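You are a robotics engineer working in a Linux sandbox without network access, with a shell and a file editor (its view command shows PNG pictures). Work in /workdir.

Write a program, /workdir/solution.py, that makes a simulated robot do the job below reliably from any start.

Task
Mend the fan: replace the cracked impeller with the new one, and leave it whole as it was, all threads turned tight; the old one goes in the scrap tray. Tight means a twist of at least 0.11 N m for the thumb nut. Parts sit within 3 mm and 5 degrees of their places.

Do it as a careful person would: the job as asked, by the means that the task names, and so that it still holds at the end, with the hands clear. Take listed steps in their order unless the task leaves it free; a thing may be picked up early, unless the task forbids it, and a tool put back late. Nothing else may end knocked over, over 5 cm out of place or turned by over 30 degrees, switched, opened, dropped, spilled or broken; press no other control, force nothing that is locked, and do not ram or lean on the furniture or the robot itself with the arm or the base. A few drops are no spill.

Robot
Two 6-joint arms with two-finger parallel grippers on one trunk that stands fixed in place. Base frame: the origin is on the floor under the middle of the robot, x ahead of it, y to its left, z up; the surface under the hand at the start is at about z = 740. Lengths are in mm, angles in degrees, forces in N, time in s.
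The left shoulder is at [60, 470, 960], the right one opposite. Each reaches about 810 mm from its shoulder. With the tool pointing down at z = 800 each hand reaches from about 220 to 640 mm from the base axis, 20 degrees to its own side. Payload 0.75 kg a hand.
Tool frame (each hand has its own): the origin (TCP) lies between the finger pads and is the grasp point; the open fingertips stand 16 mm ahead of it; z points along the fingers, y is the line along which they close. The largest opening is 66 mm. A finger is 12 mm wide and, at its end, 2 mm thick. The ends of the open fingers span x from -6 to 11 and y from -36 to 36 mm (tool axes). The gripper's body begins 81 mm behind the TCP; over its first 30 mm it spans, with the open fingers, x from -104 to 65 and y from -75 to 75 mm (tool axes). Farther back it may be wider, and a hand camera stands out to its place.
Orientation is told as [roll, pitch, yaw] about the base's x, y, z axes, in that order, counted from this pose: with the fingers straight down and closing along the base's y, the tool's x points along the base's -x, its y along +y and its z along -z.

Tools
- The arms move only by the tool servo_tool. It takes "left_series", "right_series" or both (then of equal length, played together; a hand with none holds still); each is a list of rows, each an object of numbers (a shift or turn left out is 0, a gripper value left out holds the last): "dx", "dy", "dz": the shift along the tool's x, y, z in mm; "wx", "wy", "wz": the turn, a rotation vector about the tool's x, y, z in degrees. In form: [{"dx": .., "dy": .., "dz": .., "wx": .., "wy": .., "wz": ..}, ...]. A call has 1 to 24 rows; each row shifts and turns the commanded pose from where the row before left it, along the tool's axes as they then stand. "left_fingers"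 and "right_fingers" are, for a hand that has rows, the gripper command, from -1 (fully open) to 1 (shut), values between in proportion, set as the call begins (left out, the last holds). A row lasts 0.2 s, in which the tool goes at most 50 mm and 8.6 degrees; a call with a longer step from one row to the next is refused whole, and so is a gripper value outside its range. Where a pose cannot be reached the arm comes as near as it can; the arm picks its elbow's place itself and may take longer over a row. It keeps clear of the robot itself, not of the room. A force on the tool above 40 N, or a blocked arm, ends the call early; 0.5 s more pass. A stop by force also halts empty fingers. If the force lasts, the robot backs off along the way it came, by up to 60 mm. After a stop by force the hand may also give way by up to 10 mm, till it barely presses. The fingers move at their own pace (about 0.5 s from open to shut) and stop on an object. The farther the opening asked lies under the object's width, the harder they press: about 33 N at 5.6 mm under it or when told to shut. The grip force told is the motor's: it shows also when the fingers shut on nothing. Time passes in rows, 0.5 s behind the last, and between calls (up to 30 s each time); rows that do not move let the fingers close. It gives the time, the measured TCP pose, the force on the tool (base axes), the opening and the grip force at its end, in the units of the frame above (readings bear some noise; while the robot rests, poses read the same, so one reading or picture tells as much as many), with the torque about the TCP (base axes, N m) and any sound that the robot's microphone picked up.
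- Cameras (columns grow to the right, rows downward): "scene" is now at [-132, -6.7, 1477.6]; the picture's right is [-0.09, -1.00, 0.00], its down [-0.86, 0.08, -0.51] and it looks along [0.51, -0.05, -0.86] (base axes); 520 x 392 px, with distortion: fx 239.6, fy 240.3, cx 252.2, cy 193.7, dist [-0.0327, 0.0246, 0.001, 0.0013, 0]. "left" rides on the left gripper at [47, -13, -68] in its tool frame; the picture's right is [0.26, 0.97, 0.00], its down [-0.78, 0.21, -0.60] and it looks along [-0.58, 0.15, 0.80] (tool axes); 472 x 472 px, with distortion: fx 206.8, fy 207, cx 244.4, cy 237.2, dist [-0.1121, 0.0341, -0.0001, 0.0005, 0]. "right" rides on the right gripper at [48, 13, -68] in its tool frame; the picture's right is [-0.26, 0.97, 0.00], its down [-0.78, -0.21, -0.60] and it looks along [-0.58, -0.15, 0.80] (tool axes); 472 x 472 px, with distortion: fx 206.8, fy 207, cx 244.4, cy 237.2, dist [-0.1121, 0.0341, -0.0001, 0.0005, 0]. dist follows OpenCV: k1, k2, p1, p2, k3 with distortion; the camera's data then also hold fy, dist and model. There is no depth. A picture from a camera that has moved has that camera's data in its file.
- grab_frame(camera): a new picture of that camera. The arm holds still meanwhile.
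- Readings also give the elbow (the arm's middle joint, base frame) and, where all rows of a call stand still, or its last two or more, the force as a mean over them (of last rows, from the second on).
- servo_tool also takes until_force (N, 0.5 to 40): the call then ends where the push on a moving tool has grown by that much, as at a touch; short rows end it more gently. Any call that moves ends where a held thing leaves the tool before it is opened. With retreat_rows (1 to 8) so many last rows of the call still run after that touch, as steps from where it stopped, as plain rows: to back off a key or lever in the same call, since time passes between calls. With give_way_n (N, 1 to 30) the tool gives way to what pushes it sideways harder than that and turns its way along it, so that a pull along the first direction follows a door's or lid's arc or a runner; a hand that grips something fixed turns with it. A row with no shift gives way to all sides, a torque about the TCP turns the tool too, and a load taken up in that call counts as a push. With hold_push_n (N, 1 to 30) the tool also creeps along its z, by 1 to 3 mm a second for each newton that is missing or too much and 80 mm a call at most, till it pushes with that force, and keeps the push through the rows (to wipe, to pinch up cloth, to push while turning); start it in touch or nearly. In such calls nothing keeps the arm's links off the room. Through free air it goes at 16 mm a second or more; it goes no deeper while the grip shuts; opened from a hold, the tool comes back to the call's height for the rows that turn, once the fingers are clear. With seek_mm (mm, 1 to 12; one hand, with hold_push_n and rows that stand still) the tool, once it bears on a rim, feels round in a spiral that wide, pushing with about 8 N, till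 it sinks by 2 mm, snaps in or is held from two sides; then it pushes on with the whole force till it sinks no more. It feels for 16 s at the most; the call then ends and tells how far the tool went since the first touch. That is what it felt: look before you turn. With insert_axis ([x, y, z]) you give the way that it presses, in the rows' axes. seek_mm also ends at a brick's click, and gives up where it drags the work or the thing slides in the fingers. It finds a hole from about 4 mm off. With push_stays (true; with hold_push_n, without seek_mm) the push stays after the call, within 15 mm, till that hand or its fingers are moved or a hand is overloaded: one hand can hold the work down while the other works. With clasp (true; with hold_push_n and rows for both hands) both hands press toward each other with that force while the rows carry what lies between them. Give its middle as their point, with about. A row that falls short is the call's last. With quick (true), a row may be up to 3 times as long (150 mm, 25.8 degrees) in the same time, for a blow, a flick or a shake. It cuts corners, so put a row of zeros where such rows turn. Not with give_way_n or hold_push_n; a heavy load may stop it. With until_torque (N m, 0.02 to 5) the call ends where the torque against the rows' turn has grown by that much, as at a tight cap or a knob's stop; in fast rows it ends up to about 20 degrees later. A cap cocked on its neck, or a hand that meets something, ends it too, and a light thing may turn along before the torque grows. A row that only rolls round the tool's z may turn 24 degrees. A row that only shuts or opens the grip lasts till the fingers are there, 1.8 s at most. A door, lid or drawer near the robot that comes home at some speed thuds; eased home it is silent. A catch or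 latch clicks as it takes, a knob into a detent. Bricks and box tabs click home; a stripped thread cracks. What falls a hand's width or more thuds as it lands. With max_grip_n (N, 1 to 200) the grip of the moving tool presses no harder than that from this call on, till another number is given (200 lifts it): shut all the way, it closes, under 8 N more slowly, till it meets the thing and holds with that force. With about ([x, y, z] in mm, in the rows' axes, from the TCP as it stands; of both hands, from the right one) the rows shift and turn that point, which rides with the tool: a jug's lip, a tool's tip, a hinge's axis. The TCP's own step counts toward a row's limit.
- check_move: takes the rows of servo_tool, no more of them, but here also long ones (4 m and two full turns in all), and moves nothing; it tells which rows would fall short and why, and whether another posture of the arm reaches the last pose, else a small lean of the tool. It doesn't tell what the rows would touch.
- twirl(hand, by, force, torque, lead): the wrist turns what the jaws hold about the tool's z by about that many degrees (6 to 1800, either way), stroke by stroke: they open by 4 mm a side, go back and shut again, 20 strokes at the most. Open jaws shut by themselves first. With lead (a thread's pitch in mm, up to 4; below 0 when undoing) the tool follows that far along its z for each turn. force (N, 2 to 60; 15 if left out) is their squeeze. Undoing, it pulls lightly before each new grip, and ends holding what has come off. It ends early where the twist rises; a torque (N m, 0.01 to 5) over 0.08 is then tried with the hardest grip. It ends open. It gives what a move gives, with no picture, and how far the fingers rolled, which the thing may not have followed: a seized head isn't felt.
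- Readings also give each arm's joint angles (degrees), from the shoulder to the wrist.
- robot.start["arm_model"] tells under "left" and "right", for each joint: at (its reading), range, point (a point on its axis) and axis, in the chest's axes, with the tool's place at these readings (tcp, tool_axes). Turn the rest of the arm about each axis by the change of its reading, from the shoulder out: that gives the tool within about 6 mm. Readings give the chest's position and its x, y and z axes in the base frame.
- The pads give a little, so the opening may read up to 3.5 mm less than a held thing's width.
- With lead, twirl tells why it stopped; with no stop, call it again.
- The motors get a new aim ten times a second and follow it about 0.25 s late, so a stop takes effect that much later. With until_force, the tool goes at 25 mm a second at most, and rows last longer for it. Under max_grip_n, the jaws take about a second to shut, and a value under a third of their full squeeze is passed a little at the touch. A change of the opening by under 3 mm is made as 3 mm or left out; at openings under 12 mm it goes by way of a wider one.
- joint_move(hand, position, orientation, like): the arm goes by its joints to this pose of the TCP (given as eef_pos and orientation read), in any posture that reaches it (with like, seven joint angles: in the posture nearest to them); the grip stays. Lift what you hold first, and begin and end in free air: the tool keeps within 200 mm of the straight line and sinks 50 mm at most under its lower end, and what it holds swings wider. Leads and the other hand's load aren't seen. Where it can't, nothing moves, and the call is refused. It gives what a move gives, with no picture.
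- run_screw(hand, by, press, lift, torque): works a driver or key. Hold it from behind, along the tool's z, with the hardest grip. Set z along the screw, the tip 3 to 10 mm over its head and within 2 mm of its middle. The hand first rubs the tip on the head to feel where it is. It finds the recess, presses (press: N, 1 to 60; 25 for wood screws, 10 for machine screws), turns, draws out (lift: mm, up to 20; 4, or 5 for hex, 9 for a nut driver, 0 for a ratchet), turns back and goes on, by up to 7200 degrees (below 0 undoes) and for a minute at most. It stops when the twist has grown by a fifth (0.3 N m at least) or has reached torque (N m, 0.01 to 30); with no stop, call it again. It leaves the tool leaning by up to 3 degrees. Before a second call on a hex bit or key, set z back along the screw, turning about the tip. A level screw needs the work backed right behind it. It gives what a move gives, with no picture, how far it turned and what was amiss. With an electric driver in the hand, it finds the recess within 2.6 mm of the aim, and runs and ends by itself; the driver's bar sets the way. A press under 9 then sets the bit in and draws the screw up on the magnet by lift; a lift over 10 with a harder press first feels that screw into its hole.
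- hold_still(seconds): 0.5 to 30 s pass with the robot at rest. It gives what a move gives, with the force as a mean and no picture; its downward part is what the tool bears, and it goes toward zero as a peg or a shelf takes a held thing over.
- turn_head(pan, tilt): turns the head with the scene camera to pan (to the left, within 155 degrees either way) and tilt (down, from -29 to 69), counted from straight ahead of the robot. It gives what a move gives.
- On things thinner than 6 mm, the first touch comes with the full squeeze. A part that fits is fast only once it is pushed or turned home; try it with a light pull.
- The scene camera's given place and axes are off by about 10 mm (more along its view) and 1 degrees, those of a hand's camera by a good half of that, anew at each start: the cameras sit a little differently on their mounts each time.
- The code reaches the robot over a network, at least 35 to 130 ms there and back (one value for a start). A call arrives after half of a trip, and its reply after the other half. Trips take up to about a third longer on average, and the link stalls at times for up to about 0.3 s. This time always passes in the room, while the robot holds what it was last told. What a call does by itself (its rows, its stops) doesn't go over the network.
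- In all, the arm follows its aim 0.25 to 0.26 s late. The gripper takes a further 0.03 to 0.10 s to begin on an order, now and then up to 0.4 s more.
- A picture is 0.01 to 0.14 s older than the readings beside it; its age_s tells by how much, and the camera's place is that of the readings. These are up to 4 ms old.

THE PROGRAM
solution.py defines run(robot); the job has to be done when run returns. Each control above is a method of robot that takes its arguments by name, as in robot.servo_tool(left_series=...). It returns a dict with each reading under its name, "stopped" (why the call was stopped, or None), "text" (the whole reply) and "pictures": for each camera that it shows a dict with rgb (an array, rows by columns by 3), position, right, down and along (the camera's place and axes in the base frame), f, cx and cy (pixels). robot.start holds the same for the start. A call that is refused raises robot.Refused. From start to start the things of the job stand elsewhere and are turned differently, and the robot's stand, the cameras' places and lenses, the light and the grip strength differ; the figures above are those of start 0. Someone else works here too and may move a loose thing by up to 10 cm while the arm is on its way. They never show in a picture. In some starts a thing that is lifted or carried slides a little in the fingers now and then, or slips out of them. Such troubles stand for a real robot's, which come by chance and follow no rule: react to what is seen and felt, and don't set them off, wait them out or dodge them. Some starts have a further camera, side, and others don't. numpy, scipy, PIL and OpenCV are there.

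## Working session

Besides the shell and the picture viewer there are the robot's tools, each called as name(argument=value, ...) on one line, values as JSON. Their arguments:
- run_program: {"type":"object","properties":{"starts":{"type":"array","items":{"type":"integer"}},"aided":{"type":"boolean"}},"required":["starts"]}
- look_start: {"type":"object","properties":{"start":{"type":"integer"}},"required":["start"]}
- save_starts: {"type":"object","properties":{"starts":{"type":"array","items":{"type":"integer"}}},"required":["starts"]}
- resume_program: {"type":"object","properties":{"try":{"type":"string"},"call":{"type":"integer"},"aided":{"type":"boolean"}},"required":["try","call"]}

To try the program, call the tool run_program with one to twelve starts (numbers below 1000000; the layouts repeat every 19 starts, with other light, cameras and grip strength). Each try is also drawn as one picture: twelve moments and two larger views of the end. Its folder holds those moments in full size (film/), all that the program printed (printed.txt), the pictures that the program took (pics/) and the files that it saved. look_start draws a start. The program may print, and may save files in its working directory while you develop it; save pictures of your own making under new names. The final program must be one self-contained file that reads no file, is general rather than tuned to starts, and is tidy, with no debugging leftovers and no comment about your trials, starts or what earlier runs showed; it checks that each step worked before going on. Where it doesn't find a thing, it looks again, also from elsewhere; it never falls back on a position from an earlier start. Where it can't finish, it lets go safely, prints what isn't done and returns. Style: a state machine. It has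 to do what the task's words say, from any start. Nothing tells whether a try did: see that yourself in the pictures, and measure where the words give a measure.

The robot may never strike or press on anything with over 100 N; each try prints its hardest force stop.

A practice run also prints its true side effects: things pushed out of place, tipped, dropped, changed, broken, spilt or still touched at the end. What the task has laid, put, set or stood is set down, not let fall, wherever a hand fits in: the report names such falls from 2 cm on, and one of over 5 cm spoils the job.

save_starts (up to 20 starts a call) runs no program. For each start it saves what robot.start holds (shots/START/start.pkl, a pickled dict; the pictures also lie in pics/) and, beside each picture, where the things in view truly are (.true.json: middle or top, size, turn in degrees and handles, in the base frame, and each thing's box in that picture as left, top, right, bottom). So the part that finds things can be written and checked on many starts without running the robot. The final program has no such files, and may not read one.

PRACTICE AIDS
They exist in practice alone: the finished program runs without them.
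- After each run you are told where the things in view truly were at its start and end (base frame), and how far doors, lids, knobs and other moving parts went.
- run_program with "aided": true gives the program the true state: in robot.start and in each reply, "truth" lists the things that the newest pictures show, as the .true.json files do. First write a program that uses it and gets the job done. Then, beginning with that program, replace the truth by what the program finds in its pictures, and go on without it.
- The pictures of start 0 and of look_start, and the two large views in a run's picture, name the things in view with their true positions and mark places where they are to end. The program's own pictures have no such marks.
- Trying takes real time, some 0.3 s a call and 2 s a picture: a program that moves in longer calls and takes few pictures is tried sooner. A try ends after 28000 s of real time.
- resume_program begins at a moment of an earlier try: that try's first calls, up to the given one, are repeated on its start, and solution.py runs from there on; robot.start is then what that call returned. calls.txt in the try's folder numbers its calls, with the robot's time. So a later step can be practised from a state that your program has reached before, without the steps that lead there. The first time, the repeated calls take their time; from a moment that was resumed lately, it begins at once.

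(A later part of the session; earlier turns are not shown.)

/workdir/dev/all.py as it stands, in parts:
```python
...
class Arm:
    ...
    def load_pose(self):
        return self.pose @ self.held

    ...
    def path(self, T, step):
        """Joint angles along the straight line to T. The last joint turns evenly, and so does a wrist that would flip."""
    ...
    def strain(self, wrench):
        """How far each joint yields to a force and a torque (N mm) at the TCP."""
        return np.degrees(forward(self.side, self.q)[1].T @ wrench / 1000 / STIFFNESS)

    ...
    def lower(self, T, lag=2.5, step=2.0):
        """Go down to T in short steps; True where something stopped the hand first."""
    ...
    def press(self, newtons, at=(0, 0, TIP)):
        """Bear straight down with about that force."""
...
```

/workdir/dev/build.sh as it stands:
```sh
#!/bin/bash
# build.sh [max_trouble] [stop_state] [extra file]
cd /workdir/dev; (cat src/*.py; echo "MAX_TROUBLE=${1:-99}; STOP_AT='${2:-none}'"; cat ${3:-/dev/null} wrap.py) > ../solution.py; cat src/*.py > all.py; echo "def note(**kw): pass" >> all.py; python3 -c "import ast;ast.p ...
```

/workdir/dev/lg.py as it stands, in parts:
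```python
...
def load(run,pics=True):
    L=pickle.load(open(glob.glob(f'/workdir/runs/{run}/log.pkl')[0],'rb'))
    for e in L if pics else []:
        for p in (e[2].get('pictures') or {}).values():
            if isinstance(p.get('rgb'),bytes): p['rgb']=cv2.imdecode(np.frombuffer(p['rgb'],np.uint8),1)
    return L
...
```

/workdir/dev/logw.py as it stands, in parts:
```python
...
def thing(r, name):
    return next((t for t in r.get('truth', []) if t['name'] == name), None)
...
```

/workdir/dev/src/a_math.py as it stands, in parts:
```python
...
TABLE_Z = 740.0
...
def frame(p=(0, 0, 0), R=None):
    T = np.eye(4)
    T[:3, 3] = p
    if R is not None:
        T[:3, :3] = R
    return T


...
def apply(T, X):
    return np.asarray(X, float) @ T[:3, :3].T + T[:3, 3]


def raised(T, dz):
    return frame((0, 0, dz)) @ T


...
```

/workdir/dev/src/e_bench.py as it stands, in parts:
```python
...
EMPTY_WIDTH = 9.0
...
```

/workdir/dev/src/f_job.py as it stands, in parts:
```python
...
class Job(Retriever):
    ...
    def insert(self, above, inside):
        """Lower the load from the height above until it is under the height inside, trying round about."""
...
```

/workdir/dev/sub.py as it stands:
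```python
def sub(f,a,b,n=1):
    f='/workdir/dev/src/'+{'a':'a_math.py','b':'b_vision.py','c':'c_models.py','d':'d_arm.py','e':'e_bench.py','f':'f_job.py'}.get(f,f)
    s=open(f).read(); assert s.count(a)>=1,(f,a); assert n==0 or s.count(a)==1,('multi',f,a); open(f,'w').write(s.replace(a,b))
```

View /tmp/m.png

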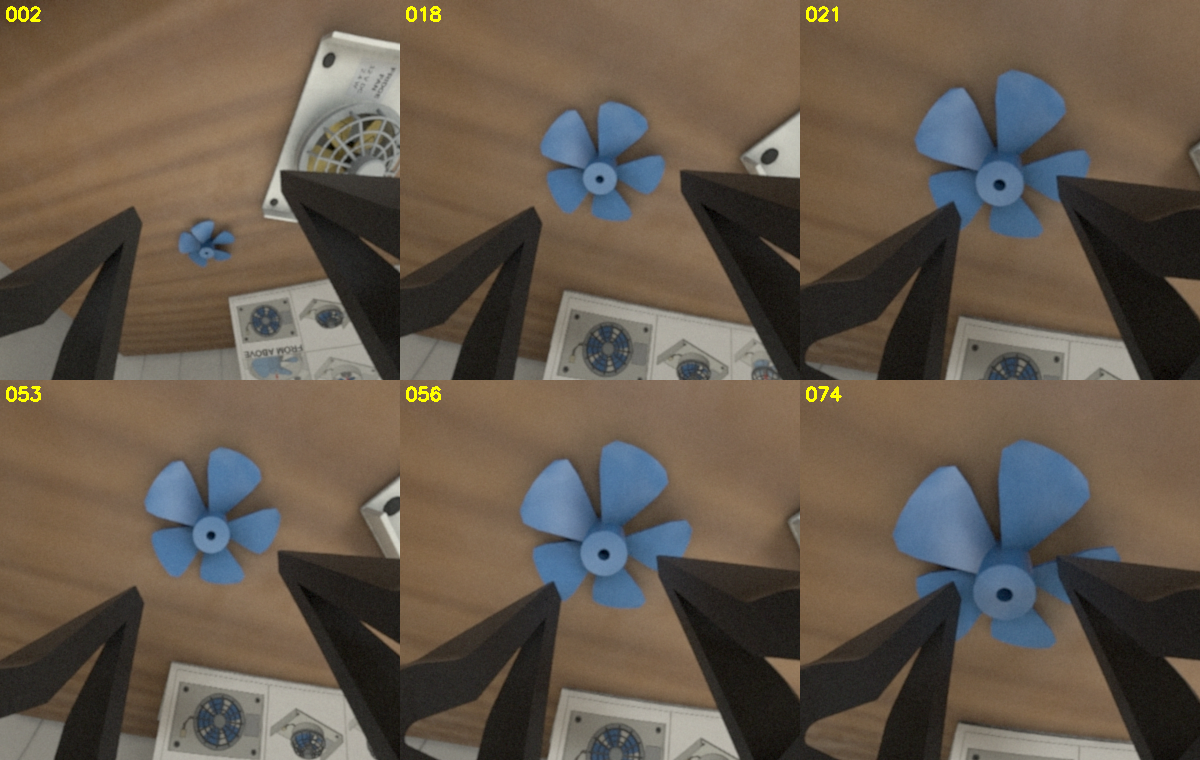

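run_program(starts=[113,114,115,116,117,118,119,120,121,122,123,124], aided=false)

```text
start 113: the program ran to its end; ended at 1086 s after 562 calls; force stops 0; side effects: none; picture: runs/030_start113/film.png
truly, at the start (base frame, mm): fan housing middle [393.0, 106.0, 768.0], turned -54.0 degrees; new impeller middle [503.0, -133.0, 756.0], turned -84.0 degrees; thumb nut middle [393.0, 106.0, 797.0], turned -54.0 degrees; fan guard middle [393.0, 106.0, 801.0], turned -54.0 degrees; cracked impeller middle [394.0, 105.0, 774.0], turned -54.0 degrees; fan scrap top [511.0, 441.0, 744.0], turned -94.0 degrees; scrap tray middle [511.0, 441.0, 752.0], turned -94.0 degrees
truly, at the end (base frame, mm): fan housing middle [393.0, 100.0, 768.0], turned -52.0 degrees; new impeller middle [394.0, 99.0, 774.0], turned -79.0 degrees; fan guard middle [393.0, 100.0, 801.0], turned -51.0 degrees; cracked impeller middle [514.0, 444.0, 760.0], turned 18.0 degrees; fan scrap top [511.0, 441.0, 744.0], turned -94.0 degrees; scrap tray middle [511.0, 441.0, 752.0], turned -94.0 degrees

start 114: the program ran to its end; ended at 1019 s after 545 calls; force stops 0; side effects: none; picture: runs/030_start114/film.png
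truly, at the start (base frame, mm): fan housing middle [441.0, -162.0, 768.0], turned -146.0 degrees; new impeller middle [499.0, -401.0, 756.0], turned -47.0 degrees; thumb nut middle [441.0, -162.0, 797.0], turned -146.0 degrees; fan guard middle [441.0, -162.0, 801.0], turned -146.0 degrees; cracked impeller middle [440.0, -163.0, 774.0], turned -146.0 degrees; fan scrap top [470.0, 188.0, 744.0], turned -116.0 degrees; scrap tray middle [470.0, 188.0, 752.0], turned -116.0 degrees; leaflet middle [826.0, -255.0, 873.0], turned -73.0 degrees
truly, at the end (base frame, mm): fan housing middle [440.0, -163.0, 768.0], turned -148.0 degrees; new impeller middle [441.0, -161.0, 774.0], turned 41.0 degrees; fan guard middle [440.0, -163.0, 801.0], turned -148.0 degrees; cracked impeller middle [470.0, 182.0, 760.0], turned 172.0 degrees; fan scrap top [470.0, 188.0, 744.0], turned -116.0 degrees; scrap tray middle [470.0, 188.0, 752.0], turned -116.0 degrees

start 115: the program ran to its end; ended at 1157 s after 614 calls; force stops 1, the hardest at 40 N; side effects: none; picture: runs/030_start115/film.png
truly, at the start (base frame, mm): fan housing middle [473.0, -42.0, 768.0], turned -67.0 degrees; new impeller middle [517.0, -302.0, 756.0], turned 33.0 degrees; thumb nut middle [473.0, -42.0, 797.0], turned -67.0 degrees; fan guard middle [473.0, -42.0, 801.0], turned -67.0 degrees; cracked impeller middle [474.0, -44.0, 774.0], turned -67.0 degrees; fan scrap top [384.0, 333.0, 744.0], turned -124.0 degrees; scrap tray middle [384.0, 333.0, 752.0], turned -124.0 degrees
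truly, at the end (base frame, mm): fan housing middle [467.0, -33.0, 768.0], turned -67.0 degrees; new impeller middle [468.0, -32.0, 774.0], turned 75.0 degrees; thumb nut middle [467.0, -33.0, 797.0], turned 92.0 degrees; fan guard middle [467.0, -33.0, 801.0], turned -67.0 degrees; cracked impeller middle [391.0, 321.0, 760.0], turned -45.0 degrees; fan scrap top [384.0, 333.0, 744.0], turned -124.0 degrees; scrap tray middle [384.0, 333.0, 752.0], turned -124.0 degrees
put_fan_back: stopped in row 6 (right hand): the arm was blocked

start 116: the program ran to its end; ended at 966 s after 512 calls; force stops 1, the hardest at 40 N; side effects: none; picture: runs/030_start116/film.png
truly, at the start (base frame, mm): fan housing middle [406.0, -72.0, 768.0], turned -103.0 degrees; new impeller middle [605.0, -328.0, 756.0], turned -45.0 degrees; thumb nut middle [406.0, -72.0, 797.0], turned -103.0 degrees; fan guard middle [406.0, -72.0, 801.0], turned -103.0 degrees; cracked impeller middle [406.0, -74.0, 774.0], turned -103.0 degrees; fan scrap top [441.0, 309.0, 744.0], turned -59.0 degrees; scrap tray middle [441.0, 309.0, 752.0], turned -59.0 degrees
truly, at the end (base frame, mm): fan housing middle [401.0, -69.0, 768.0], turned -102.0 degrees; new impeller middle [402.0, -69.0, 774.0], turned -18.0 degrees; fan guard middle [401.0, -69.0, 801.0], turned -101.0 degrees; cracked impeller middle [441.0, 312.0, 760.0], turned -62.0 degrees; fan scrap top [441.0, 309.0, 744.0], turned -59.0 degrees; scrap tray middle [441.0, 309.0, 752.0], turned -59.0 degrees

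start 117: the program ran to its end; ended at 1149 s after 596 calls; force stops 0; side effects: none; picture: runs/030_start117/film.png
truly, at the start (base frame, mm): fan housing middle [446.0, 49.0, 768.0], turned -111.0 degrees; new impeller middle [456.0, -224.0, 756.0], turned -4.0 degrees; thumb nut middle [446.0, 49.0, 797.0], turned -111.0 degrees; fan guard middle [446.0, 49.0, 801.0], turned -111.0 degrees; cracked impeller middle [446.0, 48.0, 774.0], turned -111.0 degrees; fan scrap top [530.0, 404.0, 744.0], turned -57.0 degrees; scrap tray middle [530.0, 404.0, 752.0], turned -57.0 degrees
truly, at the end (base frame, mm): fan housing middle [448.0, 47.0, 768.0], turned -113.0 degrees; new impeller middle [450.0, 47.0, 774.0], turned 4.0 degrees; fan guard middle [448.0, 47.0, 801.0], turned -113.0 degrees; cracked impeller middle [529.0, 404.0, 760.0], turned -50.0 degrees; fan scrap top [530.0, 404.0, 744.0], turned -57.0 degrees; scrap tray middle [530.0, 404.0, 752.0], turned -57.0 degrees

start 118: the program ran to its end; ended at 1081 s after 557 calls; force stops 1, the hardest at 40 N; side effects: none; picture: runs/030_start118/film.png
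truly, at the start (base frame, mm): fan housing middle [495.0, -95.0, 768.0], turned -83.0 degrees; new impeller middle [547.0, -339.0, 756.0], turned -74.0 degrees; fan guard middle [495.0, -95.0, 801.0], turned -83.0 degrees; cracked impeller middle [495.0, -97.0, 774.0], turned -83.0 degrees; fan scrap top [448.0, 286.0, 744.0], turned -86.0 degrees; scrap tray middle [448.0, 286.0, 752.0], turned -86.0 degrees
truly, at the end (base frame, mm): fan housing middle [490.0, -89.0, 768.0], turned -83.0 degrees; new impeller middle [491.0, -90.0, 774.0], turned -38.0 degrees; thumb nut middle [490.0, -89.0, 797.0], turned 72.0 degrees; fan guard middle [490.0, -89.0, 801.0], turned -83.0 degrees; cracked impeller middle [450.0, 277.0, 760.0], turned -52.0 degrees; fan scrap top [448.0, 286.0, 744.0], turned -86.0 degrees; scrap tray middle [448.0, 286.0, 752.0], turned -86.0 degrees

start 119: the program ran to its end; ended at 1087 s after 570 calls; force stops 0; side effects: none; picture: runs/030_start119/film.png
truly, at the start (base frame, mm): fan housing middle [443.0, 14.0, 768.0], turned -87.0 degrees; new impeller middle [565.0, -234.0, 756.0], turned 121.0 degrees; thumb nut middle [443.0, 14.0, 797.0], turned -87.0 degrees; fan guard middle [443.0, 14.0, 801.0], turned -87.0 degrees; cracked impeller middle [444.0, 13.0, 774.0], turned -87.0 degrees; fan scrap top [575.0, 282.0, 744.0], turned -123.0 degrees; scrap tray middle [575.0, 282.0, 752.0], turned -123.0 degrees
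truly, at the end (base frame, mm): fan housing middle [446.0, 20.0, 768.0], turned -83.0 degrees; new impeller middle [445.0, 21.0, 774.0], turned 148.0 degrees; fan guard middle [446.0, 20.0, 801.0], turned -83.0 degrees; cracked impeller middle [577.0, 283.0, 760.0], turned -46.0 degrees; fan scrap top [575.0, 282.0, 744.0], turned -123.0 degrees; scrap tray middle [575.0, 282.0, 752.0], turned -123.0 degrees

start 120: the program ran to its end; ended at 1078 s after 575 calls; force stops 0; side effects: none; picture: runs/030_start120/film.png
truly, at the start (base frame, mm): fan housing middle [468.0, 29.0, 768.0], turned -112.0 degrees; new impeller middle [575.0, -251.0, 756.0], turned -108.0 degrees; thumb nut middle [468.0, 29.0, 797.0], turned -112.0 degrees; fan guard middle [468.0, 29.0, 801.0], turned -112.0 degrees; cracked impeller middle [468.0, 28.0, 774.0], turned -112.0 degrees; fan scrap top [604.0, 289.0, 744.0], turned -104.0 degrees; scrap tray middle [604.0, 289.0, 752.0], turned -104.0 degrees
truly, at the end (base frame, mm): fan housing middle [472.0, 30.0, 768.0], turned -114.0 degrees; new impeller middle [472.0, 29.0, 774.0], turned -99.0 degrees; thumb nut middle [472.0, 30.0, 797.0], turned 59.0 degrees; fan guard middle [472.0, 30.0, 801.0], turned -113.0 degrees; cracked impeller middle [603.0, 288.0, 760.0], turned -58.0 degrees; fan scrap top [604.0, 289.0, 744.0], turned -104.0 degrees; scrap tray middle [604.0, 289.0, 752.0], turned -104.0 degrees

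start 121: the program ran to its end; ended at 1105 s after 570 calls; force stops 1, the hardest at 40 N; side effects: none; picture: runs/030_start121/film.png
truly, at the start (base frame, mm): fan housing middle [387.0, -54.0, 768.0], turned -92.0 degrees; new impeller middle [433.0, -250.0, 756.0], turned 77.0 degrees; thumb nut middle [387.0, -54.0, 797.0], turned -92.0 degrees; fan guard middle [387.0, -54.0, 801.0], turned -92.0 degrees; cracked impeller middle [387.0, -55.0, 774.0], turned -92.0 degrees; fan scrap top [334.0, 189.0, 744.0], turned -53.0 degrees; scrap tray middle [334.0, 189.0, 752.0], turned -53.0 degrees
truly, at the end (base frame, mm): fan housing middle [384.0, -51.0, 768.0], turned -93.0 degrees; new impeller middle [384.0, -50.0, 774.0], turned 97.0 degrees; thumb nut middle [384.0, -51.0, 797.0], turned -56.0 degrees; fan guard middle [384.0, -51.0, 801.0], turned -93.0 degrees; cracked impeller middle [329.0, 182.0, 760.0], turned -78.0 degrees; fan scrap top [334.0, 189.0, 744.0], turned -53.0 degrees; scrap tray middle [334.0, 189.0, 752.0], turned -53.0 degrees

start 122: the program ran to its end; ended at 1004 s after 543 calls; force stops 0; side effects: none; picture: runs/030_start122/film.png
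truly, at the start (base frame, mm): fan housing middle [438.0, -104.0, 768.0], turned -89.0 degrees; new impeller middle [582.0, -300.0, 756.0], turned -105.0 degrees; thumb nut middle [438.0, -104.0, 797.0], turned -89.0 degrees; fan guard middle [438.0, -104.0, 801.0], turned -89.0 degrees; cracked impeller middle [438.0, -106.0, 774.0], turned -89.0 degrees; fan scrap top [429.0, 329.0, 744.0], turned -110.0 degrees; scrap tray middle [429.0, 329.0, 752.0], turned -110.0 degrees
truly, at the end (base frame, mm): fan housing middle [438.0, -102.0, 768.0], turned -89.0 degrees; new impeller middle [438.0, -103.0, 774.0], turned -72.0 degrees; fan guard middle [438.0, -102.0, 801.0], turned -89.0 degrees; cracked impeller middle [431.0, 314.0, 760.0], turned -51.0 degrees; fan scrap top [429.0, 329.0, 744.0], turned -110.0 degrees; scrap tray middle [429.0, 329.0, 752.0], turned -110.0 degrees

start 123: the program ran to its end; ended at 1083 s after 576 calls; force stops 1, the hardest at 40 N; side effects: none; picture: runs/030_start123/film.png
truly, at the start (base frame, mm): fan housing middle [455.0, 49.0, 768.0], turned -98.0 degrees; new impeller middle [500.0, -195.0, 756.0], turned -177.0 degrees; thumb nut middle [455.0, 49.0, 797.0], turned -98.0 degrees; fan guard middle [455.0, 49.0, 801.0], turned -98.0 degrees; cracked impeller middle [455.0, 47.0, 774.0], turned -98.0 degrees; fan scrap top [640.0, 318.0, 744.0], turned -67.0 degrees
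truly, at the end (base frame, mm): fan housing middle [456.0, 48.0, 768.0], turned -97.0 degrees; new impeller middle [455.0, 48.0, 774.0], turned -150.0 degrees; fan guard middle [456.0, 48.0, 801.0], turned -97.0 degrees; cracked impeller middle [647.0, 316.0, 760.0], turned -51.0 degrees; fan scrap top [640.0, 318.0, 744.0], turned -67.0 degrees; scrap tray middle [640.0, 318.0, 752.0], turned -67.0 degrees

start 124: the program ran to its end; ended at 1164 s after 599 calls; force stops 0; side effects: none; picture: runs/030_start124/film.png
truly, at the start (base frame, mm): fan housing middle [500.0, -101.0, 768.0], turned -141.0 degrees; new impeller middle [677.0, -335.0, 756.0], turned 38.0 degrees; thumb nut middle [500.0, -101.0, 797.0], turned -141.0 degrees; fan guard middle [500.0, -101.0, 801.0], turned -141.0 degrees; cracked impeller middle [499.0, -102.0, 774.0], turned -141.0 degrees; fan scrap top [550.0, 296.0, 744.0], turned -79.0 degrees; scrap tray middle [550.0, 296.0, 752.0], turned -79.0 degrees
truly, at the end (base frame, mm): fan housing middle [503.0, -93.0, 768.0], turned -142.0 degrees; new impeller middle [504.0, -93.0, 774.0], turned 32.0 degrees; thumb nut middle [503.0, -93.0, 797.0], turned 33.0 degrees; fan guard middle [503.0, -93.0, 801.0], turned -142.0 degrees; cracked impeller middle [557.0, 291.0, 760.0], turned -63.0 degrees; fan scrap top [550.0, 296.0, 744.0], turned -79.0 degrees; scrap tray middle [550.0, 296.0, 752.0], turned -79.0 degrees
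```

```bash
cd /workdir/runs/030_start115; tail -75 calls.txt | awk '{printf "%s:%s:%s ", $1,$2,substr($4,1,1)}'; echo; python3 - <<'E'
import glob,cv2,json,numpy as np
fs=sorted(glob.glob('pics/*.png'),key=lambda f:int(f.split('/')[-1].split('_')[0]))[-12:]
ims=[]
for f in fs:
    j=json.load(open(f[:-4]+'.json')); print(f,np.round(j['position']))
    im=cv2.resize(cv2.imread(f)[:400,36:436],(300,300),interpolation=cv2.INTER_AREA); im=(255*(im/255.)**0.75).astype(np.uint8); cv2.putText(im,f.split('/')[-1][:5],(5,20),0,0.6,(0,255,255),2); ims.append(im)
cv2.imwrite('/tmp/m.png',np.vstack([np.hstack(ims[i:i+4]) for i in (0,4,8)]))
E
```

```text
540:1025.3:s 541:1026.9:s 542:1028.0:s 543:1030.6:s 544:1033.0:s 545:1034.6:s 546:1034.7:g 547:1038.0:s 548:1038.0:g 549:1042.1:s 550:1043.7:s 551:1043.7:g 552:1046.0:s 553:1048.0:s 554:1049.7:s 555:1051.5:s 556:1053.3:s 557:1053.3:g 558:1055.2:s 559:1056.9:s 560:1058.8:s 561:1060.6:s 562:1062.4:s 563:1064.2:s 564:1065.7:s 565:1068.1:s 566:1069.9:s 567:1071.9:s 568:1073.6:s 569:1075.6:s 570:1077.4:s 571:1079.4:s 572:1081.2:s 573:1082.9:s 574:1084.7:s 575:1086.5:s 576:1088.3:s 577:1089.4:s 578:1091.0:s 579:1092.2:s 580:1094.8:s 581:1097.0:s 582:1098.6:s 583:1098.7:g 584:1101.9:s 585:1101.9:g 586:1106.0:s 587:1107.5:s 588:1107.6:g 589:1109.6:s 590:1111.4:s 591:1113.3:s 592:1115.0:s 593:1115.1:g 594:1117.0:s 595:1118.8:s 596:1120.7:s 597:1122.2:s 598:1124.6:s 599:1126.7:s 600:1128.9:s 601:1130.9:s 602:1132.5:s 603:1134.2:s 604:1136.0:s 605:1137.8:s 606:1139.6:s 607:1141.0:s 608:1142.5:s 609:1143.7:s 610:1146.3:s 611:1148.7:s 612:1150.3:s 613:1150.3:g 614:1157.3:s 
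pics/573_right.png [384. -91. 979.]
pics/576_right.png [378. -97. 926.]
pics/582_right.png [378. -97. 893.]
pics/605_right.png [414. -59. 973.]
pics/607_right.png [415. -55. 970.]
pics/610_right.png [417. -50. 930.]
pics/616_right.png [417. -52. 890.]
pics/643_right.png [409. -54. 972.]
pics/645_right.png [412. -51. 973.]
pics/648_right.png [415. -50. 922.]
pics/653_right.png [416. -51. 892.]
pics/674_right.png [415. -57. 974.]
```

View /tmp/m.png

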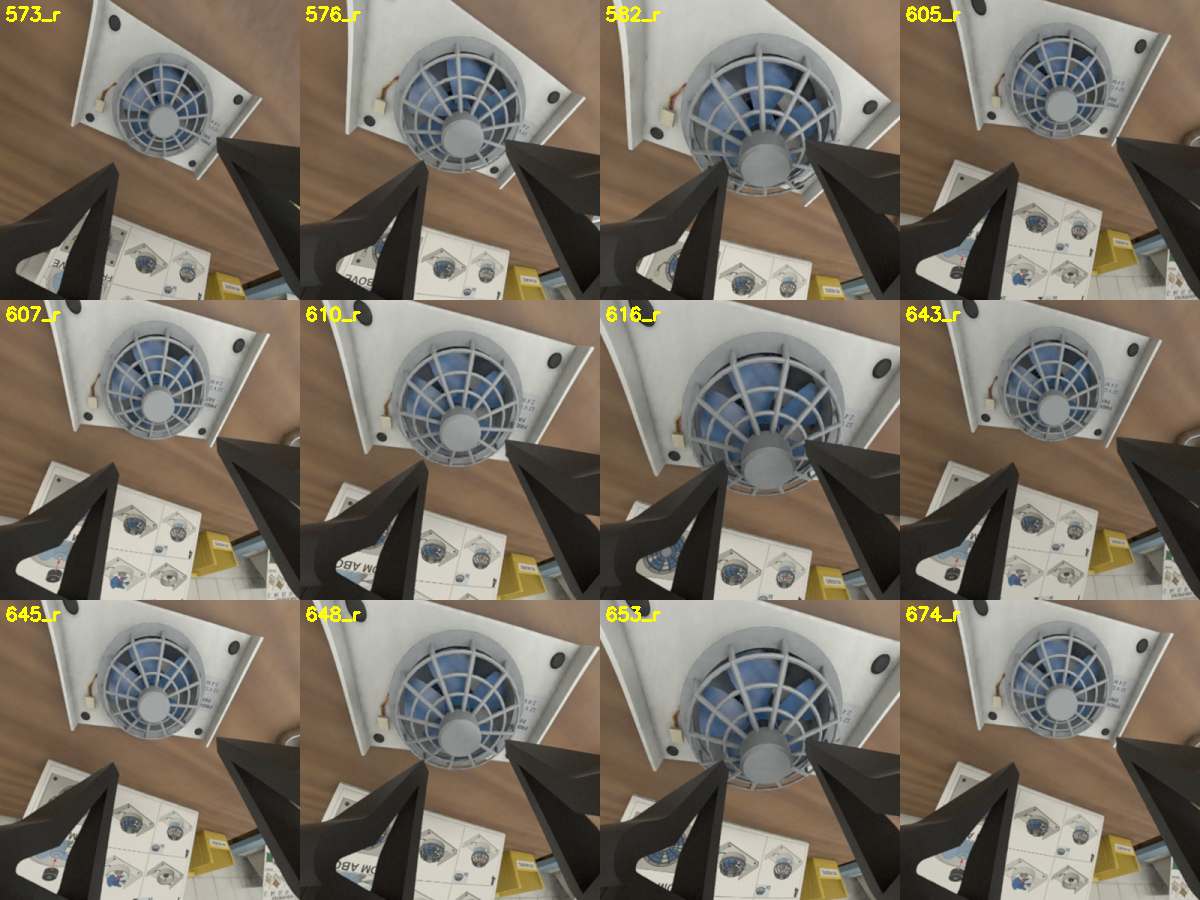

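```bash
cd /workdir/runs/030_start115; awk 'NR>=505 && NR<=550 {printf "%s:%.1f%s ", $1,$2-p,substr($4,1,1)} {p=$2}' calls.txt; echo; cmp /workdir/solution.py /workdir/dev/clean_029.py && echo clean-saved
```

```text
505:1.1s 506:1.2s 507:1.2s 508:1.6s 509:1.1s 510:2.6s 511:2.6s 512:1.6s 513:0.1g 514:3.4s 515:0.1g 516:4.2s 517:1.5s 518:0.1g 519:2.0s 520:1.8s 521:1.8s 522:1.8s 523:1.8s 524:0.0g 525:1.8s 526:1.8s 527:1.8s 528:1.8s 529:1.6s 530:2.3s 531:2.6s 532:1.8s 533:1.7s 534:1.8s 535:1.8s 536:1.8s 537:1.8s 538:1.8s 539:1.9s 540:1.2s 541:1.6s 542:1.1s 543:2.6s 544:2.4s 545:1.6s 546:0.1g 547:3.3s 548:0.0g 549:4.1s 550:1.6s 
clean-saved
```

```bash
cd /workdir; cat > solution.py <<'E'
def run(robot):
    r = robot.start
    print(r['stopped'], r['right_eef_pos'], r['right_force'], r['right_torque'], r['right_width'])
E
```

```text
(no output)
```

resume_program(try="030_start115", call=539)

```text
start 115: the program ran to its end; ended at 1024 s after 0 calls; force stops 1, the hardest at 40 N; side effects: fan guard is still touched; picture: runs/031_start115/film.png
truly, at the start (base frame, mm): fan housing middle [473.0, -42.0, 768.0], turned -67.0 degrees; new impeller middle [517.0, -302.0, 756.0], turned 33.0 degrees; thumb nut middle [473.0, -42.0, 797.0], turned -67.0 degrees; fan guard middle [473.0, -42.0, 801.0], turned -67.0 degrees; cracked impeller middle [474.0, -44.0, 774.0], turned -67.0 degrees; fan scrap top [384.0, 333.0, 744.0], turned -124.0 degrees; scrap tray middle [384.0, 333.0, 752.0], turned -124.0 degrees
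truly, at the end (base frame, mm): fan housing middle [467.0, -31.0, 777.0], turned -68.0 degrees; new impeller middle [468.0, -30.0, 783.0], turned 74.0 degrees; thumb nut middle [467.0, -32.0, 806.0], turned 92.0 degrees; fan guard middle [467.0, -32.0, 810.0], turned -68.0 degrees; cracked impeller middle [391.0, 321.0, 760.0], turned -45.0 degrees; fan scrap top [384.0, 333.0, 744.0], turned -124.0 degrees; scrap tray middle [384.0, 333.0, 752.0], turned -124.0 degrees; leaflet middle [791.0, 80.0, 873.0], turned -91.0 degrees
None [464.0, -21.7, 839.4] [5.6, 6.6, -6.7] [-0.1, 0.04, 0.04] 30.3
```

```bash
cp /workdir/dev/clean_029.py /workdir/solution.py; ls -d /workdir/runs/03*start115*
```

```text
/workdir/runs/030_start115
/workdir/runs/031_start115
```

```bash
cd /workdir/dev; cat > rel.py <<'E'
from lg import *
import os
from collections import defaultdict
out=defaultdict(list); stops=[]
for run in sys.argv[1:]:
  for d in sorted(glob.glob(f'/workdir/runs/{run}_start*')):
    L=load(os.path.basename(d),False); st=None
    for i,(name,kw,r,nt) in enumerate(L):
        if r.get('stopped') and 'blocked' in r['stopped']: stops.append((d[-11:],i,st))
        for k in nt.get('n',[]):
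            if 'landed' in k:
                s='left' if 'left_series' in kw else 'right'; p=np.array(r[s+'_eef_pos']); T={t['name']:t for t in r.get('truth',[])}
                nm={'bring_fan_in':'fan housing','put_fan_back':'fan housing','pull_guard':'fan guard','scrap_old':'cracked impeller','undo_nut':'thumb nut'}.get(st)
                if nm in T and norm(np.array(T[nm]['centre'][:2])-p[:2])<25: out[nm].append((T[nm]['centre'][2],T[nm].get('tilt',0),round(float(k['landed']),1),d[-11:],i,s[0]))
            if 'state' in k: st=k['state']
for n,v in out.items(): z=np.array([x[0] for x in v]); print(n,len(v),'median',np.median(z),'top',sorted(v)[-4:])
print(stops)
E
python3 rel.py 024 025 026 027 028
```

```text
fan housing 76 median 768.0 top [(775.0, 2, 6.9, '028_start79', 66, 'l'), (778.0, 2, 10.1, '027_start79', 70, 'l'), (780.0, 1, 12.0, '025_start90', 33, 'r'), (782.0, 2, 13.5, '026_start75', 791, 'l')]
fan guard 54 median 768.0 top [(768.0, 0, 1.6, '024_start73', 160, 'r'), (768.0, 0, 1.8, '026_start73', 158, 'r'), (768.0, 0, 2.2, '025_start89', 90, 'r'), (768.0, 0, 3.4, '025_start85', 131, 'r')]
thumb nut 54 median 747.0 top [(753.0, 91, -0.4, '028_start87', 360, 'r'), (753.0, 134, -2.2, '028_start87', 402, 'r'), (753.0, 135, -4.2, '027_start79', 294, 'r'), (753.0, 143, -0.7, '028_start80', 245, 'r')]
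cracked impeller 55 median 760.0 top [(760.0, 1, 4.0, '025_start88', 252, 'l'), (760.0, 1, 4.0, '027_start84', 351, 'l'), (760.0, 2, -1.1, '026_start75', 446, 'l'), (762.0, 3, 7.9, '026_start76', 281, 'l')]
[('026_start79', 763, 'put_fan_back')]
```

```bash
cd /workdir/dev; f(){ python3 lg.py $1 $2 $3 a housing | sed 's/ y-*[0-9.]*)/)/g; s/using:[0-9-]*,[0-9-]*,//; s/,y[-0-9]*//' | cut -c1-170; echo; }; f 025_start90 24 33; f 026_start75 783 791; f 028_start79 58 66; f 026_start79 759 764;  f 028_start81 28 40
```

```text
24 r24 [390.  -90.6 836.1] F[-4.2 -4.  -4.4] w30.2    772,t2
25 r4 F[ 1.2 -0.7 -5.7] w30.2 goal=(382.0 -81.1 845.2) pose=(380.4 -83.3 835.7)   772,t2
26 r6 F[ 4.   4.8 -5.4] w30.2 resync=(right [-2.3 -7.  10.2  1.6  0.2  0.4]) goal=(382.0 -81.1 845.2) pose=(384.1 -85.6 836.7)   774,t1
27 r6 F[-0.2 -0.7 -6.4] w30.2 goal=(382.0 -81.1 841.2) pose=(382.1 -78.3 845.0)   782,t1
28 r6 F[ 1.   0.6 -6.4] w30.2 goal=(382.0 -81.1 841.2) pose=(383.8 -80.7 845.3)   782,t1
29 r6 F[-0.3  0.4 -5.7] w30.2 goal=(382.0 -81.1 841.2) pose=(382.2 -80.7 843.3)   780,t1
30 r6 F[ 0.7  0.5 -4.9] w30.2 goal=(382.0 -81.1 841.3) pose=(382.5 -80.4 843.7)   780,t1
31 r6 F[ 1.6  1.5 -5.9] w30.2 goal=(382.0 -81.1 839.3) pose=(383.5 -80.2 843.8)   780,t1
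32 r6 F[-0.8  0.6 -4.8] w30.2 goal=(382.0 -81.1 839.3) pose=(381.9 -81.3 842.2)   779,t1
33 r6 F[-1.3 -0.8 -4.8] w30.2 goal=(382.0 -81.1 839.3) pose=(382.8 -80.7 843.2) landed=11.98   780,t1

783 L share=0.76 obj=(395.7 -50.7 740.0) 768,t0
784 l4 [394.2 -57.7 836.5] F[-0.8  0.8  4.3] w30.4    768,t0
785 l9 F[ 1.8 -3.7 -5.5] w30.4 resync=(left [ 7.5  2.1 10.4 -0.1  1.5 -0.2]) goal=(394.4 -48.8 848.3) pose=(392.5 -46.3 836.0)   772,t1
786 l19 F[ 2.9 -2.8 -5.7] w30.4 goal=(385.9 110.1 846.3) pose=(382.6 109.5 840.9)   777,t1
787 l6 F[ 2.5 -2.7 -6. ] w30.4 goal=(385.9 110.1 846.3) pose=(387.9 108.5 846.7)   782,t2
788 l6 F[-0.6  0.5 -6.4] w30.4 goal=(385.9 110.1 842.3) pose=(386.1 111.3 844.2)   780,t2
789 l6 F[ 0.2  0.1 -5.8] w30.4 goal=(385.9 110.1 842.2) pose=(386.5 109.7 845.9)   782,t2
790 l6 F[-0.4  1.1 -5.9] w30.4 goal=(385.9 110.1 842.2) pose=(386.3 110.0 845.1)   781,t2
791 l6 F[-0.3  1.5 -4.4] w30.4 goal=(385.9 110.1 842.2) pose=(386.6 109.6 845.9) landed=13.54   782,t2

58 l4 [444.4  47.  832.5] F[-1.2  2.2  0.1] w30.4    768,t0
59 l9 F[ 1.2 -1.9 -6.6] w30.4 goal=(442.3 51.6 847.4) pose=(438.4 55.0 835.1)   772,t1
60 l15 F[-5.1  7.2 -5.4] w30.4 goal=(389.4 -49.1 845.4) pose=(387.5 -47.9 839.7)   777,t0
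61 l6 F[ 5.1 -7.1 -5.2] w30.4 resync=(left [12.4 -2.8 14.5  0.3  2.5  0.2]) goal=(389.4 -49.1 845.4) pose=(387.1 -45.4 831.8)   769,t0
62 l7 F[ 0.3  1.  -7.6] w30.4 goal=(389.4 -49.1 841.4) pose=(390.1 -49.7 839.0)   776,t1
63 l6 F[  5.7 -10.5  -6. ] w30.4 goal=(389.4 -49.1 837.0) pose=(390.7 -50.0 836.3)   773,t1
64 l6 F[-0.9  1.8 -5.7] w30.4 goal=(389.4 -49.1 835.0) pose=(390.9 -50.4 837.6)   775,t2
65 l6 F[-1.5  0.9 -4.6] w30.4 goal=(389.4 -49.1 835.0) pose=(391.4 -52.0 841.7)   779,t2
66 l6 F[ 4.  -5.6 -5.8] w30.4 goal=(389.4 -49.1 835.0) pose=(390.8 -51.1 838.3) landed=6.95   775,t2

759 l4 [386.9 -57.2 838.2] F[ 1.4 -2.  -0.2] w30.4 resync=(left [ 7.8 -5.1 14.6  0.5  1.5  0.3]) dropped=((fan put_fan_back) 7.14 13.84 30.40) trouble=injected state=put_
760 l6 F[  6.2 -11.2  -1.8] w30.4 resync=(left [14.7  5.4 18.  -0.8  2.9  0.3]) goal=(384.2 -54.1 846.7) pose=(385.3 -53.1 838.3)   770,t0
761 l13 F[ 11.5 -11.4  -7.6] w30.4 resync=(left [  9.7 -14.7  13.8   2.7   2.1   0.3]) goal=(418.7 121.3 846.7) pose=(412.6 107.8 838.0)   771,t2
762 l7 F[ 14.  -14.8  -7.6] w30.4 resync=(left [16.   4.6 13.2 -0.8  3.2 -0.3]) goal=(418.7 121.3 843.8) pose=(419.6 119.3 836.2)   769,t0
763 l6 [424.9 117.9 836.8] F[ 0.1  0.1 -0.1] w30.4 resync=(left [2.  1.1 9.2 0.3 0.2 0.1]) resync=(right [-1.5  1.9  0.  -0.5  0.1  0.2]) trouble=stopped in row 4 (left h
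764 l6 F[ 1.9 -1.4 -0.9] w30.4 resync=(left [ 9.  -1.4 11.5  0.   1.9 -0.7]) goal=(418.7 121.3 843.8) pose=(417.2 122.3 836.7)   770,t1

28 r12 F[ 0.9  0.7 -7.9] w30.1 goal=(409.4 -60.9 845.9) pose=(408.6 -57.0 841.6)   778,t2
29 r6 F[ 2.7  4.1 -6.7] w30.1 goal=(409.4 -60.9 845.9) pose=(411.6 -60.4 853.3)   790,t2
30 r7 F[ 1.7  2.6 -5.1] w30.1 goal=(409.4 -60.9 841.9) pose=(410.9 -61.0 846.2)   783,t2
31 r6 F[-3.4 -3.4 -5.8] w30.1 goal=(409.4 -60.9 841.9) pose=(409.5 -60.9 843.6)   780,t1
32 r6 F[ 2.6  3.8 -5.8] w30.1 goal=(409.4 -60.9 841.6) pose=(409.3 -61.0 841.2)   778,t1
33 r6 F[ 2.1  2.  -5.3] w30.1 goal=(409.4 -60.9 839.6) pose=(409.1 -60.8 840.4)   777,t1
34 r6 F[-1.7 -1.5 -6.2] w30.1 goal=(409.4 -60.9 837.6) pose=(409.0 -60.5 837.0)   773,t1
35 r6 F[-1.4 -1.2 -5.7] w30.1 goal=(409.4 -60.9 835.6) pose=(407.8 -61.9 833.9)   770,t1
36 r6 F[ 2.9  3.6 -4.3] w30.4 goal=(409.4 -60.9 833.6) pose=(409.4 -60.6 833.8)   770,t1
37 r6 F[ 1.1 -0.1 -4.5] w30.4 goal=(409.4 -60.9 831.6) pose=(409.6 -60.4 831.7)   768,t0
38 r6 F[-0.1 -0.8 -3.8] w30.4 goal=(409.4 -60.9 829.6) pose=(410.1 -60.7 831.6)   768,t0
39 r6 F[1.4 1.5 2.3] w30.4 goal=(409.4 -60.9 827.6) pose=(410.2 -60.8 831.4)   768,t0
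40 r6 F[-2.2 -3.3 -2.2] w30.4 goal=(409.4 -60.9 827.6) pose=(410.8 -59.8 831.5)   768,t0
```

```bash
cd /workdir/dev; cat > fw.py <<'E'
from lg import *
import os
F=[];Z=[]
for run in sys.argv[1:]:
  for d in sorted(glob.glob(f'/workdir/runs/{run}_start*')):
    L=load(os.path.basename(d),False); st=None; k0=None
    for i,(name,kw,r,nt) in enumerate(L):
        if name=='servo_tool' and st in('bring_fan_in','put_fan_back'):
            s='left' if 'left_series' in kw else 'right'; T={t['name']:t for t in r.get('truth',[])}
            if 'fan housing' in T and 29<r[s+'_width']<33:
                z=T['fan housing']['centre'][2]
                if z>=776: F.append(r[s+'_force'][2])
                if s+'_fingers' in kw: Z.append([])
                elif Z: Z[-1].append(z-768)
        for k in nt.get('n',[]):
            if 'state' in k: st=k['state']
print('force',len(F),np.percentile(F,[0,10,50,90,100]))
for j in range(3): print('height after move',j,np.percentile([z[j] for z in Z if len(z)>5],[0,10,50,90,100]))
print('highest',max(max(z) for z in Z if z),'at release',sorted(z[-1] for z in Z if len(z)>5)[-6:],'calls',np.percentile([len(z) for z in Z],[50,100]))
E
python3 fw.py 024 025 027 028; grep -n "\.load\b.* = \|\.load = \|\.load, " src/*.py
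```

```text
force 241 [-8.2 -6.5 -5.4 -4.4 -3.4]
height after move 0 [ 1.  2.  5.  8. 12.]
height after move 1 [ 1.   3.   8.  19.7 27. ]
height after move 2 [ 1.   6.  12.  15.9 27. ]
highest 27.0 at release [3.0, 6.0, 6.0, 8.0, 12.0, 15.0] calls [15. 23.]
src/d_arm.py:31:        self.load = self.held = None
src/d_arm.py:239:        load, img = self.load, view.shade(self.load.shade)
src/e_bench.py:43:                if t.pose is not None and not t.on_fan and t not in (but, self.left.load, self.right.load)]
src/e_bench.py:185:        arm.load, arm.held = thing, frame((0, -apply(held, (0, 0, thing.top - thing.depth / 2))[1], 0)) @ held
src/e_bench.py:223:        arm.load = None
src/e_bench.py:246:        spot = self.free_spot(arm, arm.load, here[:3, 3] if near is None else near)
src/f_job.py:322:            arm.load, nut.on_fan = None, True
src/f_job.py:324:                arm.load, nut.on_fan = nut, False
src/f_job.py:358:                arm.load, nut.on_fan = None, True
src/f_job.py:420:        limit = {self.nut: SHAFT_TOP + 1, self.guard: SHROUD_TOP}.get(arm.load, -np.inf)
```

```bash
cd /workdir/dev; cat > /tmp/e.py <<'E'
import sys; sys.path.insert(0,'/workdir/dev')
from sub import sub
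sub('e','yaws=range(-9, 10, 3), weight=4.0)','yaws=range(-9, 10, 3), weight=5.4)')
sub('d','''    def felt_aim(self):
        """Where the aims lie, to judge by the motors' torques."""
        weight = self.load.weight if self.load else 0
        return self.q - self.strain(np.r_[self.force + (0, 0, weight), 1000 * self.torque])
''','''    def bear(self, load):
        """Take up a load, or give it up; the joints yield to its weight as if their aims lay lower."""
        before, self.load = self.burden, load
        self.aim = self.aim + self.strain(np.array([0, 0, before - self.burden, 0, 0, 0]))

    def felt_aim(self):
        """Where the aims lie, to judge by the motors' torques."""
        return self.q - self.strain(np.r_[self.force + (0, 0, self.burden), 1000 * self.torque])
''')
sub('d','''    def rows(self, aims):''','''    @property
    def burden(self):
        return self.load.weight if self.load else 0.0

    def rows(self, aims):''')
sub('d','''    def fingers(self, width):''','''    def land(self, T, **pace):
        """Lower the load towards T; True once it stands, which for a heavy one means that its weight is off the hand."""
        landed = self.lower(T, **pace)
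        return self.press(4, (0, 0, 0)) if self.burden > 2 and self.width > EMPTY_WIDTH else landed

    def fingers(self, width):''')
sub('e','EMPTY_WIDTH = 9.0\n','')
sub('d',"ROW_KEYS = (","EMPTY_WIDTH = 9.0\nROW_KEYS = (")
sub('e','''        arm.load, arm.held = thing, frame((0, -apply(held, (0, 0, thing.top - thing.depth / 2))[1], 0)) @ held
''','''        arm.held = frame((0, -apply(held, (0, 0, thing.top - thing.depth / 2))[1], 0)) @ held
        arm.bear(thing)
''')
sub('e',"        arm.load = None\n","        arm.bear(None)\n")
sub('e',"landed = arm.lower(raised(pose, -15) @ inv(arm.held))","landed = arm.land(raised(pose, -15) @ inv(arm.held))")
sub('f',"arm.lower(raised(arm.pose, TABLE_Z - 15 - arm.load_pose[2, 3]), lag=3.5, step=3.0)","arm.land(raised(arm.pose, TABLE_Z - 15 - arm.load_pose[2, 3]), lag=3.5, step=3.0)")
E
python3 /tmp/e.py; ./build.sh 14; rm -rf src_032; cp -r src src_032
```

```text
(no output)
```

run_program(starts=[75,79,90,77,73,89,85,86], aided=true)

```text
start 75: the program ran to its end; ended at 1094 s after 579 calls; force stops 1, the hardest at 40 N; side effects: none; picture: runs/032_start75/film.png
truly, at the start (base frame, mm): fan housing middle [393.0, 106.0, 768.0], turned -54.0 degrees; new impeller middle [503.0, -133.0, 756.0], turned -84.0 degrees; thumb nut middle [393.0, 106.0, 797.0], turned -54.0 degrees; fan guard middle [393.0, 106.0, 801.0], turned -54.0 degrees; cracked impeller middle [394.0, 105.0, 774.0], turned -54.0 degrees; fan scrap top [511.0, 441.0, 744.0], turned -94.0 degrees; scrap tray middle [511.0, 441.0, 752.0], turned -94.0 degrees
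truly, at the end (base frame, mm): fan housing middle [395.0, 100.0, 768.0], turned -53.0 degrees; new impeller middle [396.0, 99.0, 774.0], turned -85.0 degrees; fan guard middle [395.0, 100.0, 801.0], turned -52.0 degrees; cracked impeller middle [515.0, 443.0, 760.0], turned 20.0 degrees; fan scrap top [511.0, 441.0, 744.0], turned -94.0 degrees; scrap tray middle [511.0, 441.0, 752.0], turned -94.0 degrees
real 1243 calls 579 cpu 30

start 79: the program ran to its end; ended at 1186 s after 621 calls; force stops 0; side effects: none; picture: runs/032_start79/film.png
truly, at the start (base frame, mm): fan housing middle [446.0, 49.0, 768.0], turned -111.0 degrees; new impeller middle [456.0, -224.0, 756.0], turned -4.0 degrees; fan guard middle [446.0, 49.0, 801.0], turned -111.0 degrees; cracked impeller middle [446.0, 48.0, 774.0], turned -111.0 degrees; fan scrap top [530.0, 404.0, 744.0], turned -57.0 degrees
truly, at the end (base frame, mm): fan housing middle [443.0, 54.0, 768.0], turned -113.0 degrees; new impeller middle [444.0, 54.0, 774.0], turned 5.0 degrees; fan guard middle [443.0, 54.0, 801.0], turned -113.0 degrees; cracked impeller middle [533.0, 402.0, 760.0], turned -52.0 degrees; fan scrap top [530.0, 404.0, 744.0], turned -57.0 degrees; scrap tray middle [530.0, 404.0, 752.0], turned -57.0 degrees
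real 1316 calls 621 cpu 29

start 90: the program ran to its end; ended at 1074 s after 567 calls; force stops 1, the hardest at 40 N; side effects: none; picture: runs/032_start90/film.png
truly, at the start (base frame, mm): fan housing middle [454.0, -349.0, 768.0], turned -154.0 degrees; new impeller middle [693.0, -312.0, 756.0], turned 90.0 degrees; thumb nut middle [454.0, -349.0, 797.0], turned -154.0 degrees; fan guard middle [454.0, -349.0, 801.0], turned -154.0 degrees; cracked impeller middle [452.0, -349.0, 774.0], turned -154.0 degrees; fan scrap top [602.0, 185.0, 744.0], turned -85.0 degrees; scrap tray middle [602.0, 185.0, 752.0], turned -85.0 degrees
truly, at the end (base frame, mm): fan housing middle [450.0, -342.0, 768.0], turned -152.0 degrees; new impeller middle [449.0, -341.0, 774.0], turned 167.0 degrees; thumb nut middle [450.0, -342.0, 797.0], turned -4.0 degrees; fan guard middle [450.0, -342.0, 801.0], turned -152.0 degrees; cracked impeller middle [601.0, 183.0, 760.0], turned -175.0 degrees; fan scrap top [602.0, 185.0, 744.0], turned -85.0 degrees; scrap tray middle [602.0, 185.0, 752.0], turned -85.0 degrees
real 1190 calls 567 cpu 30

start 77: the program ran to its end; ended at 1055 s after 546 calls; force stops 1, the hardest at 40 N; side effects: none; picture: runs/032_start77/film.png
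truly, at the start (base frame, mm): fan housing middle [473.0, -42.0, 768.0], turned -67.0 degrees; new impeller middle [517.0, -302.0, 756.0], turned 33.0 degrees; thumb nut middle [473.0, -42.0, 797.0], turned -67.0 degrees; fan guard middle [473.0, -42.0, 801.0], turned -67.0 degrees; cracked impeller middle [474.0, -44.0, 774.0], turned -67.0 degrees; fan scrap top [384.0, 333.0, 744.0], turned -124.0 degrees; scrap tray middle [384.0, 333.0, 752.0], turned -124.0 degrees
truly, at the end (base frame, mm): fan housing middle [462.0, -30.0, 768.0], turned -67.0 degrees; new impeller middle [462.0, -28.0, 774.0], turned 83.0 degrees; thumb nut middle [462.0, -30.0, 797.0], turned 99.0 degrees; fan guard middle [462.0, -30.0, 801.0], turned -67.0 degrees; cracked impeller middle [385.0, 320.0, 760.0], turned -48.0 degrees; fan scrap top [384.0, 333.0, 744.0], turned -124.0 degrees; scrap tray middle [384.0, 333.0, 752.0], turned -124.0 degrees
bring_fan_in: stopped in row 6 (right hand): the arm was blocked
   at call 26
real 1246 calls 546 cpu 31

start 73: the program ran to its end; ended at 1088 s after 579 calls; force stops 0; side effects: none; picture: runs/032_start73/film.png
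truly, at the start (base frame, mm): fan housing middle [411.0, 90.0, 768.0], turned -85.0 degrees; new impeller middle [419.0, -212.0, 756.0], turned -15.0 degrees; thumb nut middle [411.0, 90.0, 797.0], turned -85.0 degrees; fan guard middle [411.0, 90.0, 801.0], turned -85.0 degrees; cracked impeller middle [412.0, 89.0, 774.0], turned -85.0 degrees; fan scrap top [319.0, 452.0, 744.0], turned -123.0 degrees; scrap tray middle [319.0, 452.0, 752.0], turned -123.0 degrees
truly, at the end (base frame, mm): fan housing middle [410.0, 89.0, 768.0], turned -81.0 degrees; new impeller middle [411.0, 90.0, 774.0], turned 9.0 degrees; fan guard middle [410.0, 89.0, 801.0], turned -81.0 degrees; cracked impeller middle [311.0, 457.0, 760.0], turned -31.0 degrees; fan scrap top [319.0, 452.0, 744.0], turned -123.0 degrees; scrap tray middle [319.0, 452.0, 752.0], turned -123.0 degrees
real 1243 calls 579 cpu 30

start 89: the program ran to its end; ended at 1137 s after 572 calls; force stops 0; side effects: none; picture: runs/032_start89/film.png
truly, at the start (base frame, mm): fan housing middle [439.0, 70.0, 768.0], turned -30.0 degrees; new impeller middle [431.0, -270.0, 756.0], turned -119.0 degrees; thumb nut middle [439.0, 70.0, 797.0], turned -30.0 degrees; fan guard middle [439.0, 70.0, 801.0], turned -30.0 degrees; cracked impeller middle [441.0, 70.0, 774.0], turned -30.0 degrees; fan scrap top [333.0, 370.0, 744.0], turned -119.0 degrees; scrap tray middle [333.0, 370.0, 752.0], turned -119.0 degrees
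truly, at the end (base frame, mm): fan housing middle [436.0, 68.0, 768.0], turned -31.0 degrees; new impeller middle [436.0, 67.0, 774.0], turned -99.0 degrees; thumb nut middle [436.0, 68.0, 797.0], turned 142.0 degrees; fan guard middle [436.0, 68.0, 801.0], turned -30.0 degrees; cracked impeller middle [335.0, 374.0, 760.0], turned 6.0 degrees; fan scrap top [333.0, 370.0, 744.0], turned -119.0 degrees; scrap tray middle [333.0, 370.0, 752.0], turned -119.0 degrees
real 1289 calls 572 cpu 33

start 85: the program ran to its end; ended at 1195 s after 610 calls; force stops 0; side effects: none; picture: runs/032_start85/film.png
truly, at the start (base frame, mm): fan housing middle [455.0, 49.0, 768.0], turned -98.0 degrees; new impeller middle [500.0, -195.0, 756.0], turned -177.0 degrees; thumb nut middle [455.0, 49.0, 797.0], turned -98.0 degrees; fan guard middle [455.0, 49.0, 801.0], turned -98.0 degrees; cracked impeller middle [455.0, 47.0, 774.0], turned -98.0 degrees; fan scrap top [640.0, 318.0, 744.0], turned -67.0 degrees; scrap tray middle [640.0, 318.0, 752.0], turned -67.0 degrees
truly, at the end (base frame, mm): fan housing middle [456.0, 49.0, 768.0], turned -96.0 degrees; new impeller middle [455.0, 49.0, 774.0], turned -149.0 degrees; fan guard middle [456.0, 49.0, 801.0], turned -95.0 degrees; cracked impeller middle [647.0, 318.0, 760.0], turned -46.0 degrees; fan scrap top [640.0, 318.0, 744.0], turned -67.0 degrees; scrap tray middle [640.0, 318.0, 752.0], turned -67.0 degrees
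bring_fan_in: the new impeller is not where it was
   at call 16
real 1325 calls 610 cpu 33

start 86: the program ran to its end; ended at 1137 s after 607 calls; force stops 1, the hardest at 40 N; side effects: none; picture: runs/032_start86/film.png
truly, at the start (base frame, mm): fan housing middle [500.0, -101.0, 768.0], turned -141.0 degrees; new impeller middle [677.0, -335.0, 756.0], turned 38.0 degrees; fan guard middle [500.0, -101.0, 801.0], turned -141.0 degrees; cracked impeller middle [499.0, -102.0, 774.0], turned -141.0 degrees; fan scrap top [550.0, 296.0, 744.0], turned -79.0 degrees; scrap tray middle [550.0, 296.0, 752.0], turned -79.0 degrees
truly, at the end (base frame, mm): fan housing middle [497.0, -92.0, 768.0], turned -142.0 degrees; new impeller middle [498.0, -91.0, 774.0], turned 31.0 degrees; fan guard middle [497.0, -92.0, 801.0], turned -141.0 degrees; cracked impeller middle [552.0, 292.0, 760.0], turned -63.0 degrees; fan scrap top [550.0, 296.0, 744.0], turned -79.0 degrees; scrap tray middle [550.0, 296.0, 752.0], turned -79.0 degrees
real 1250 calls 607 cpu 30
```

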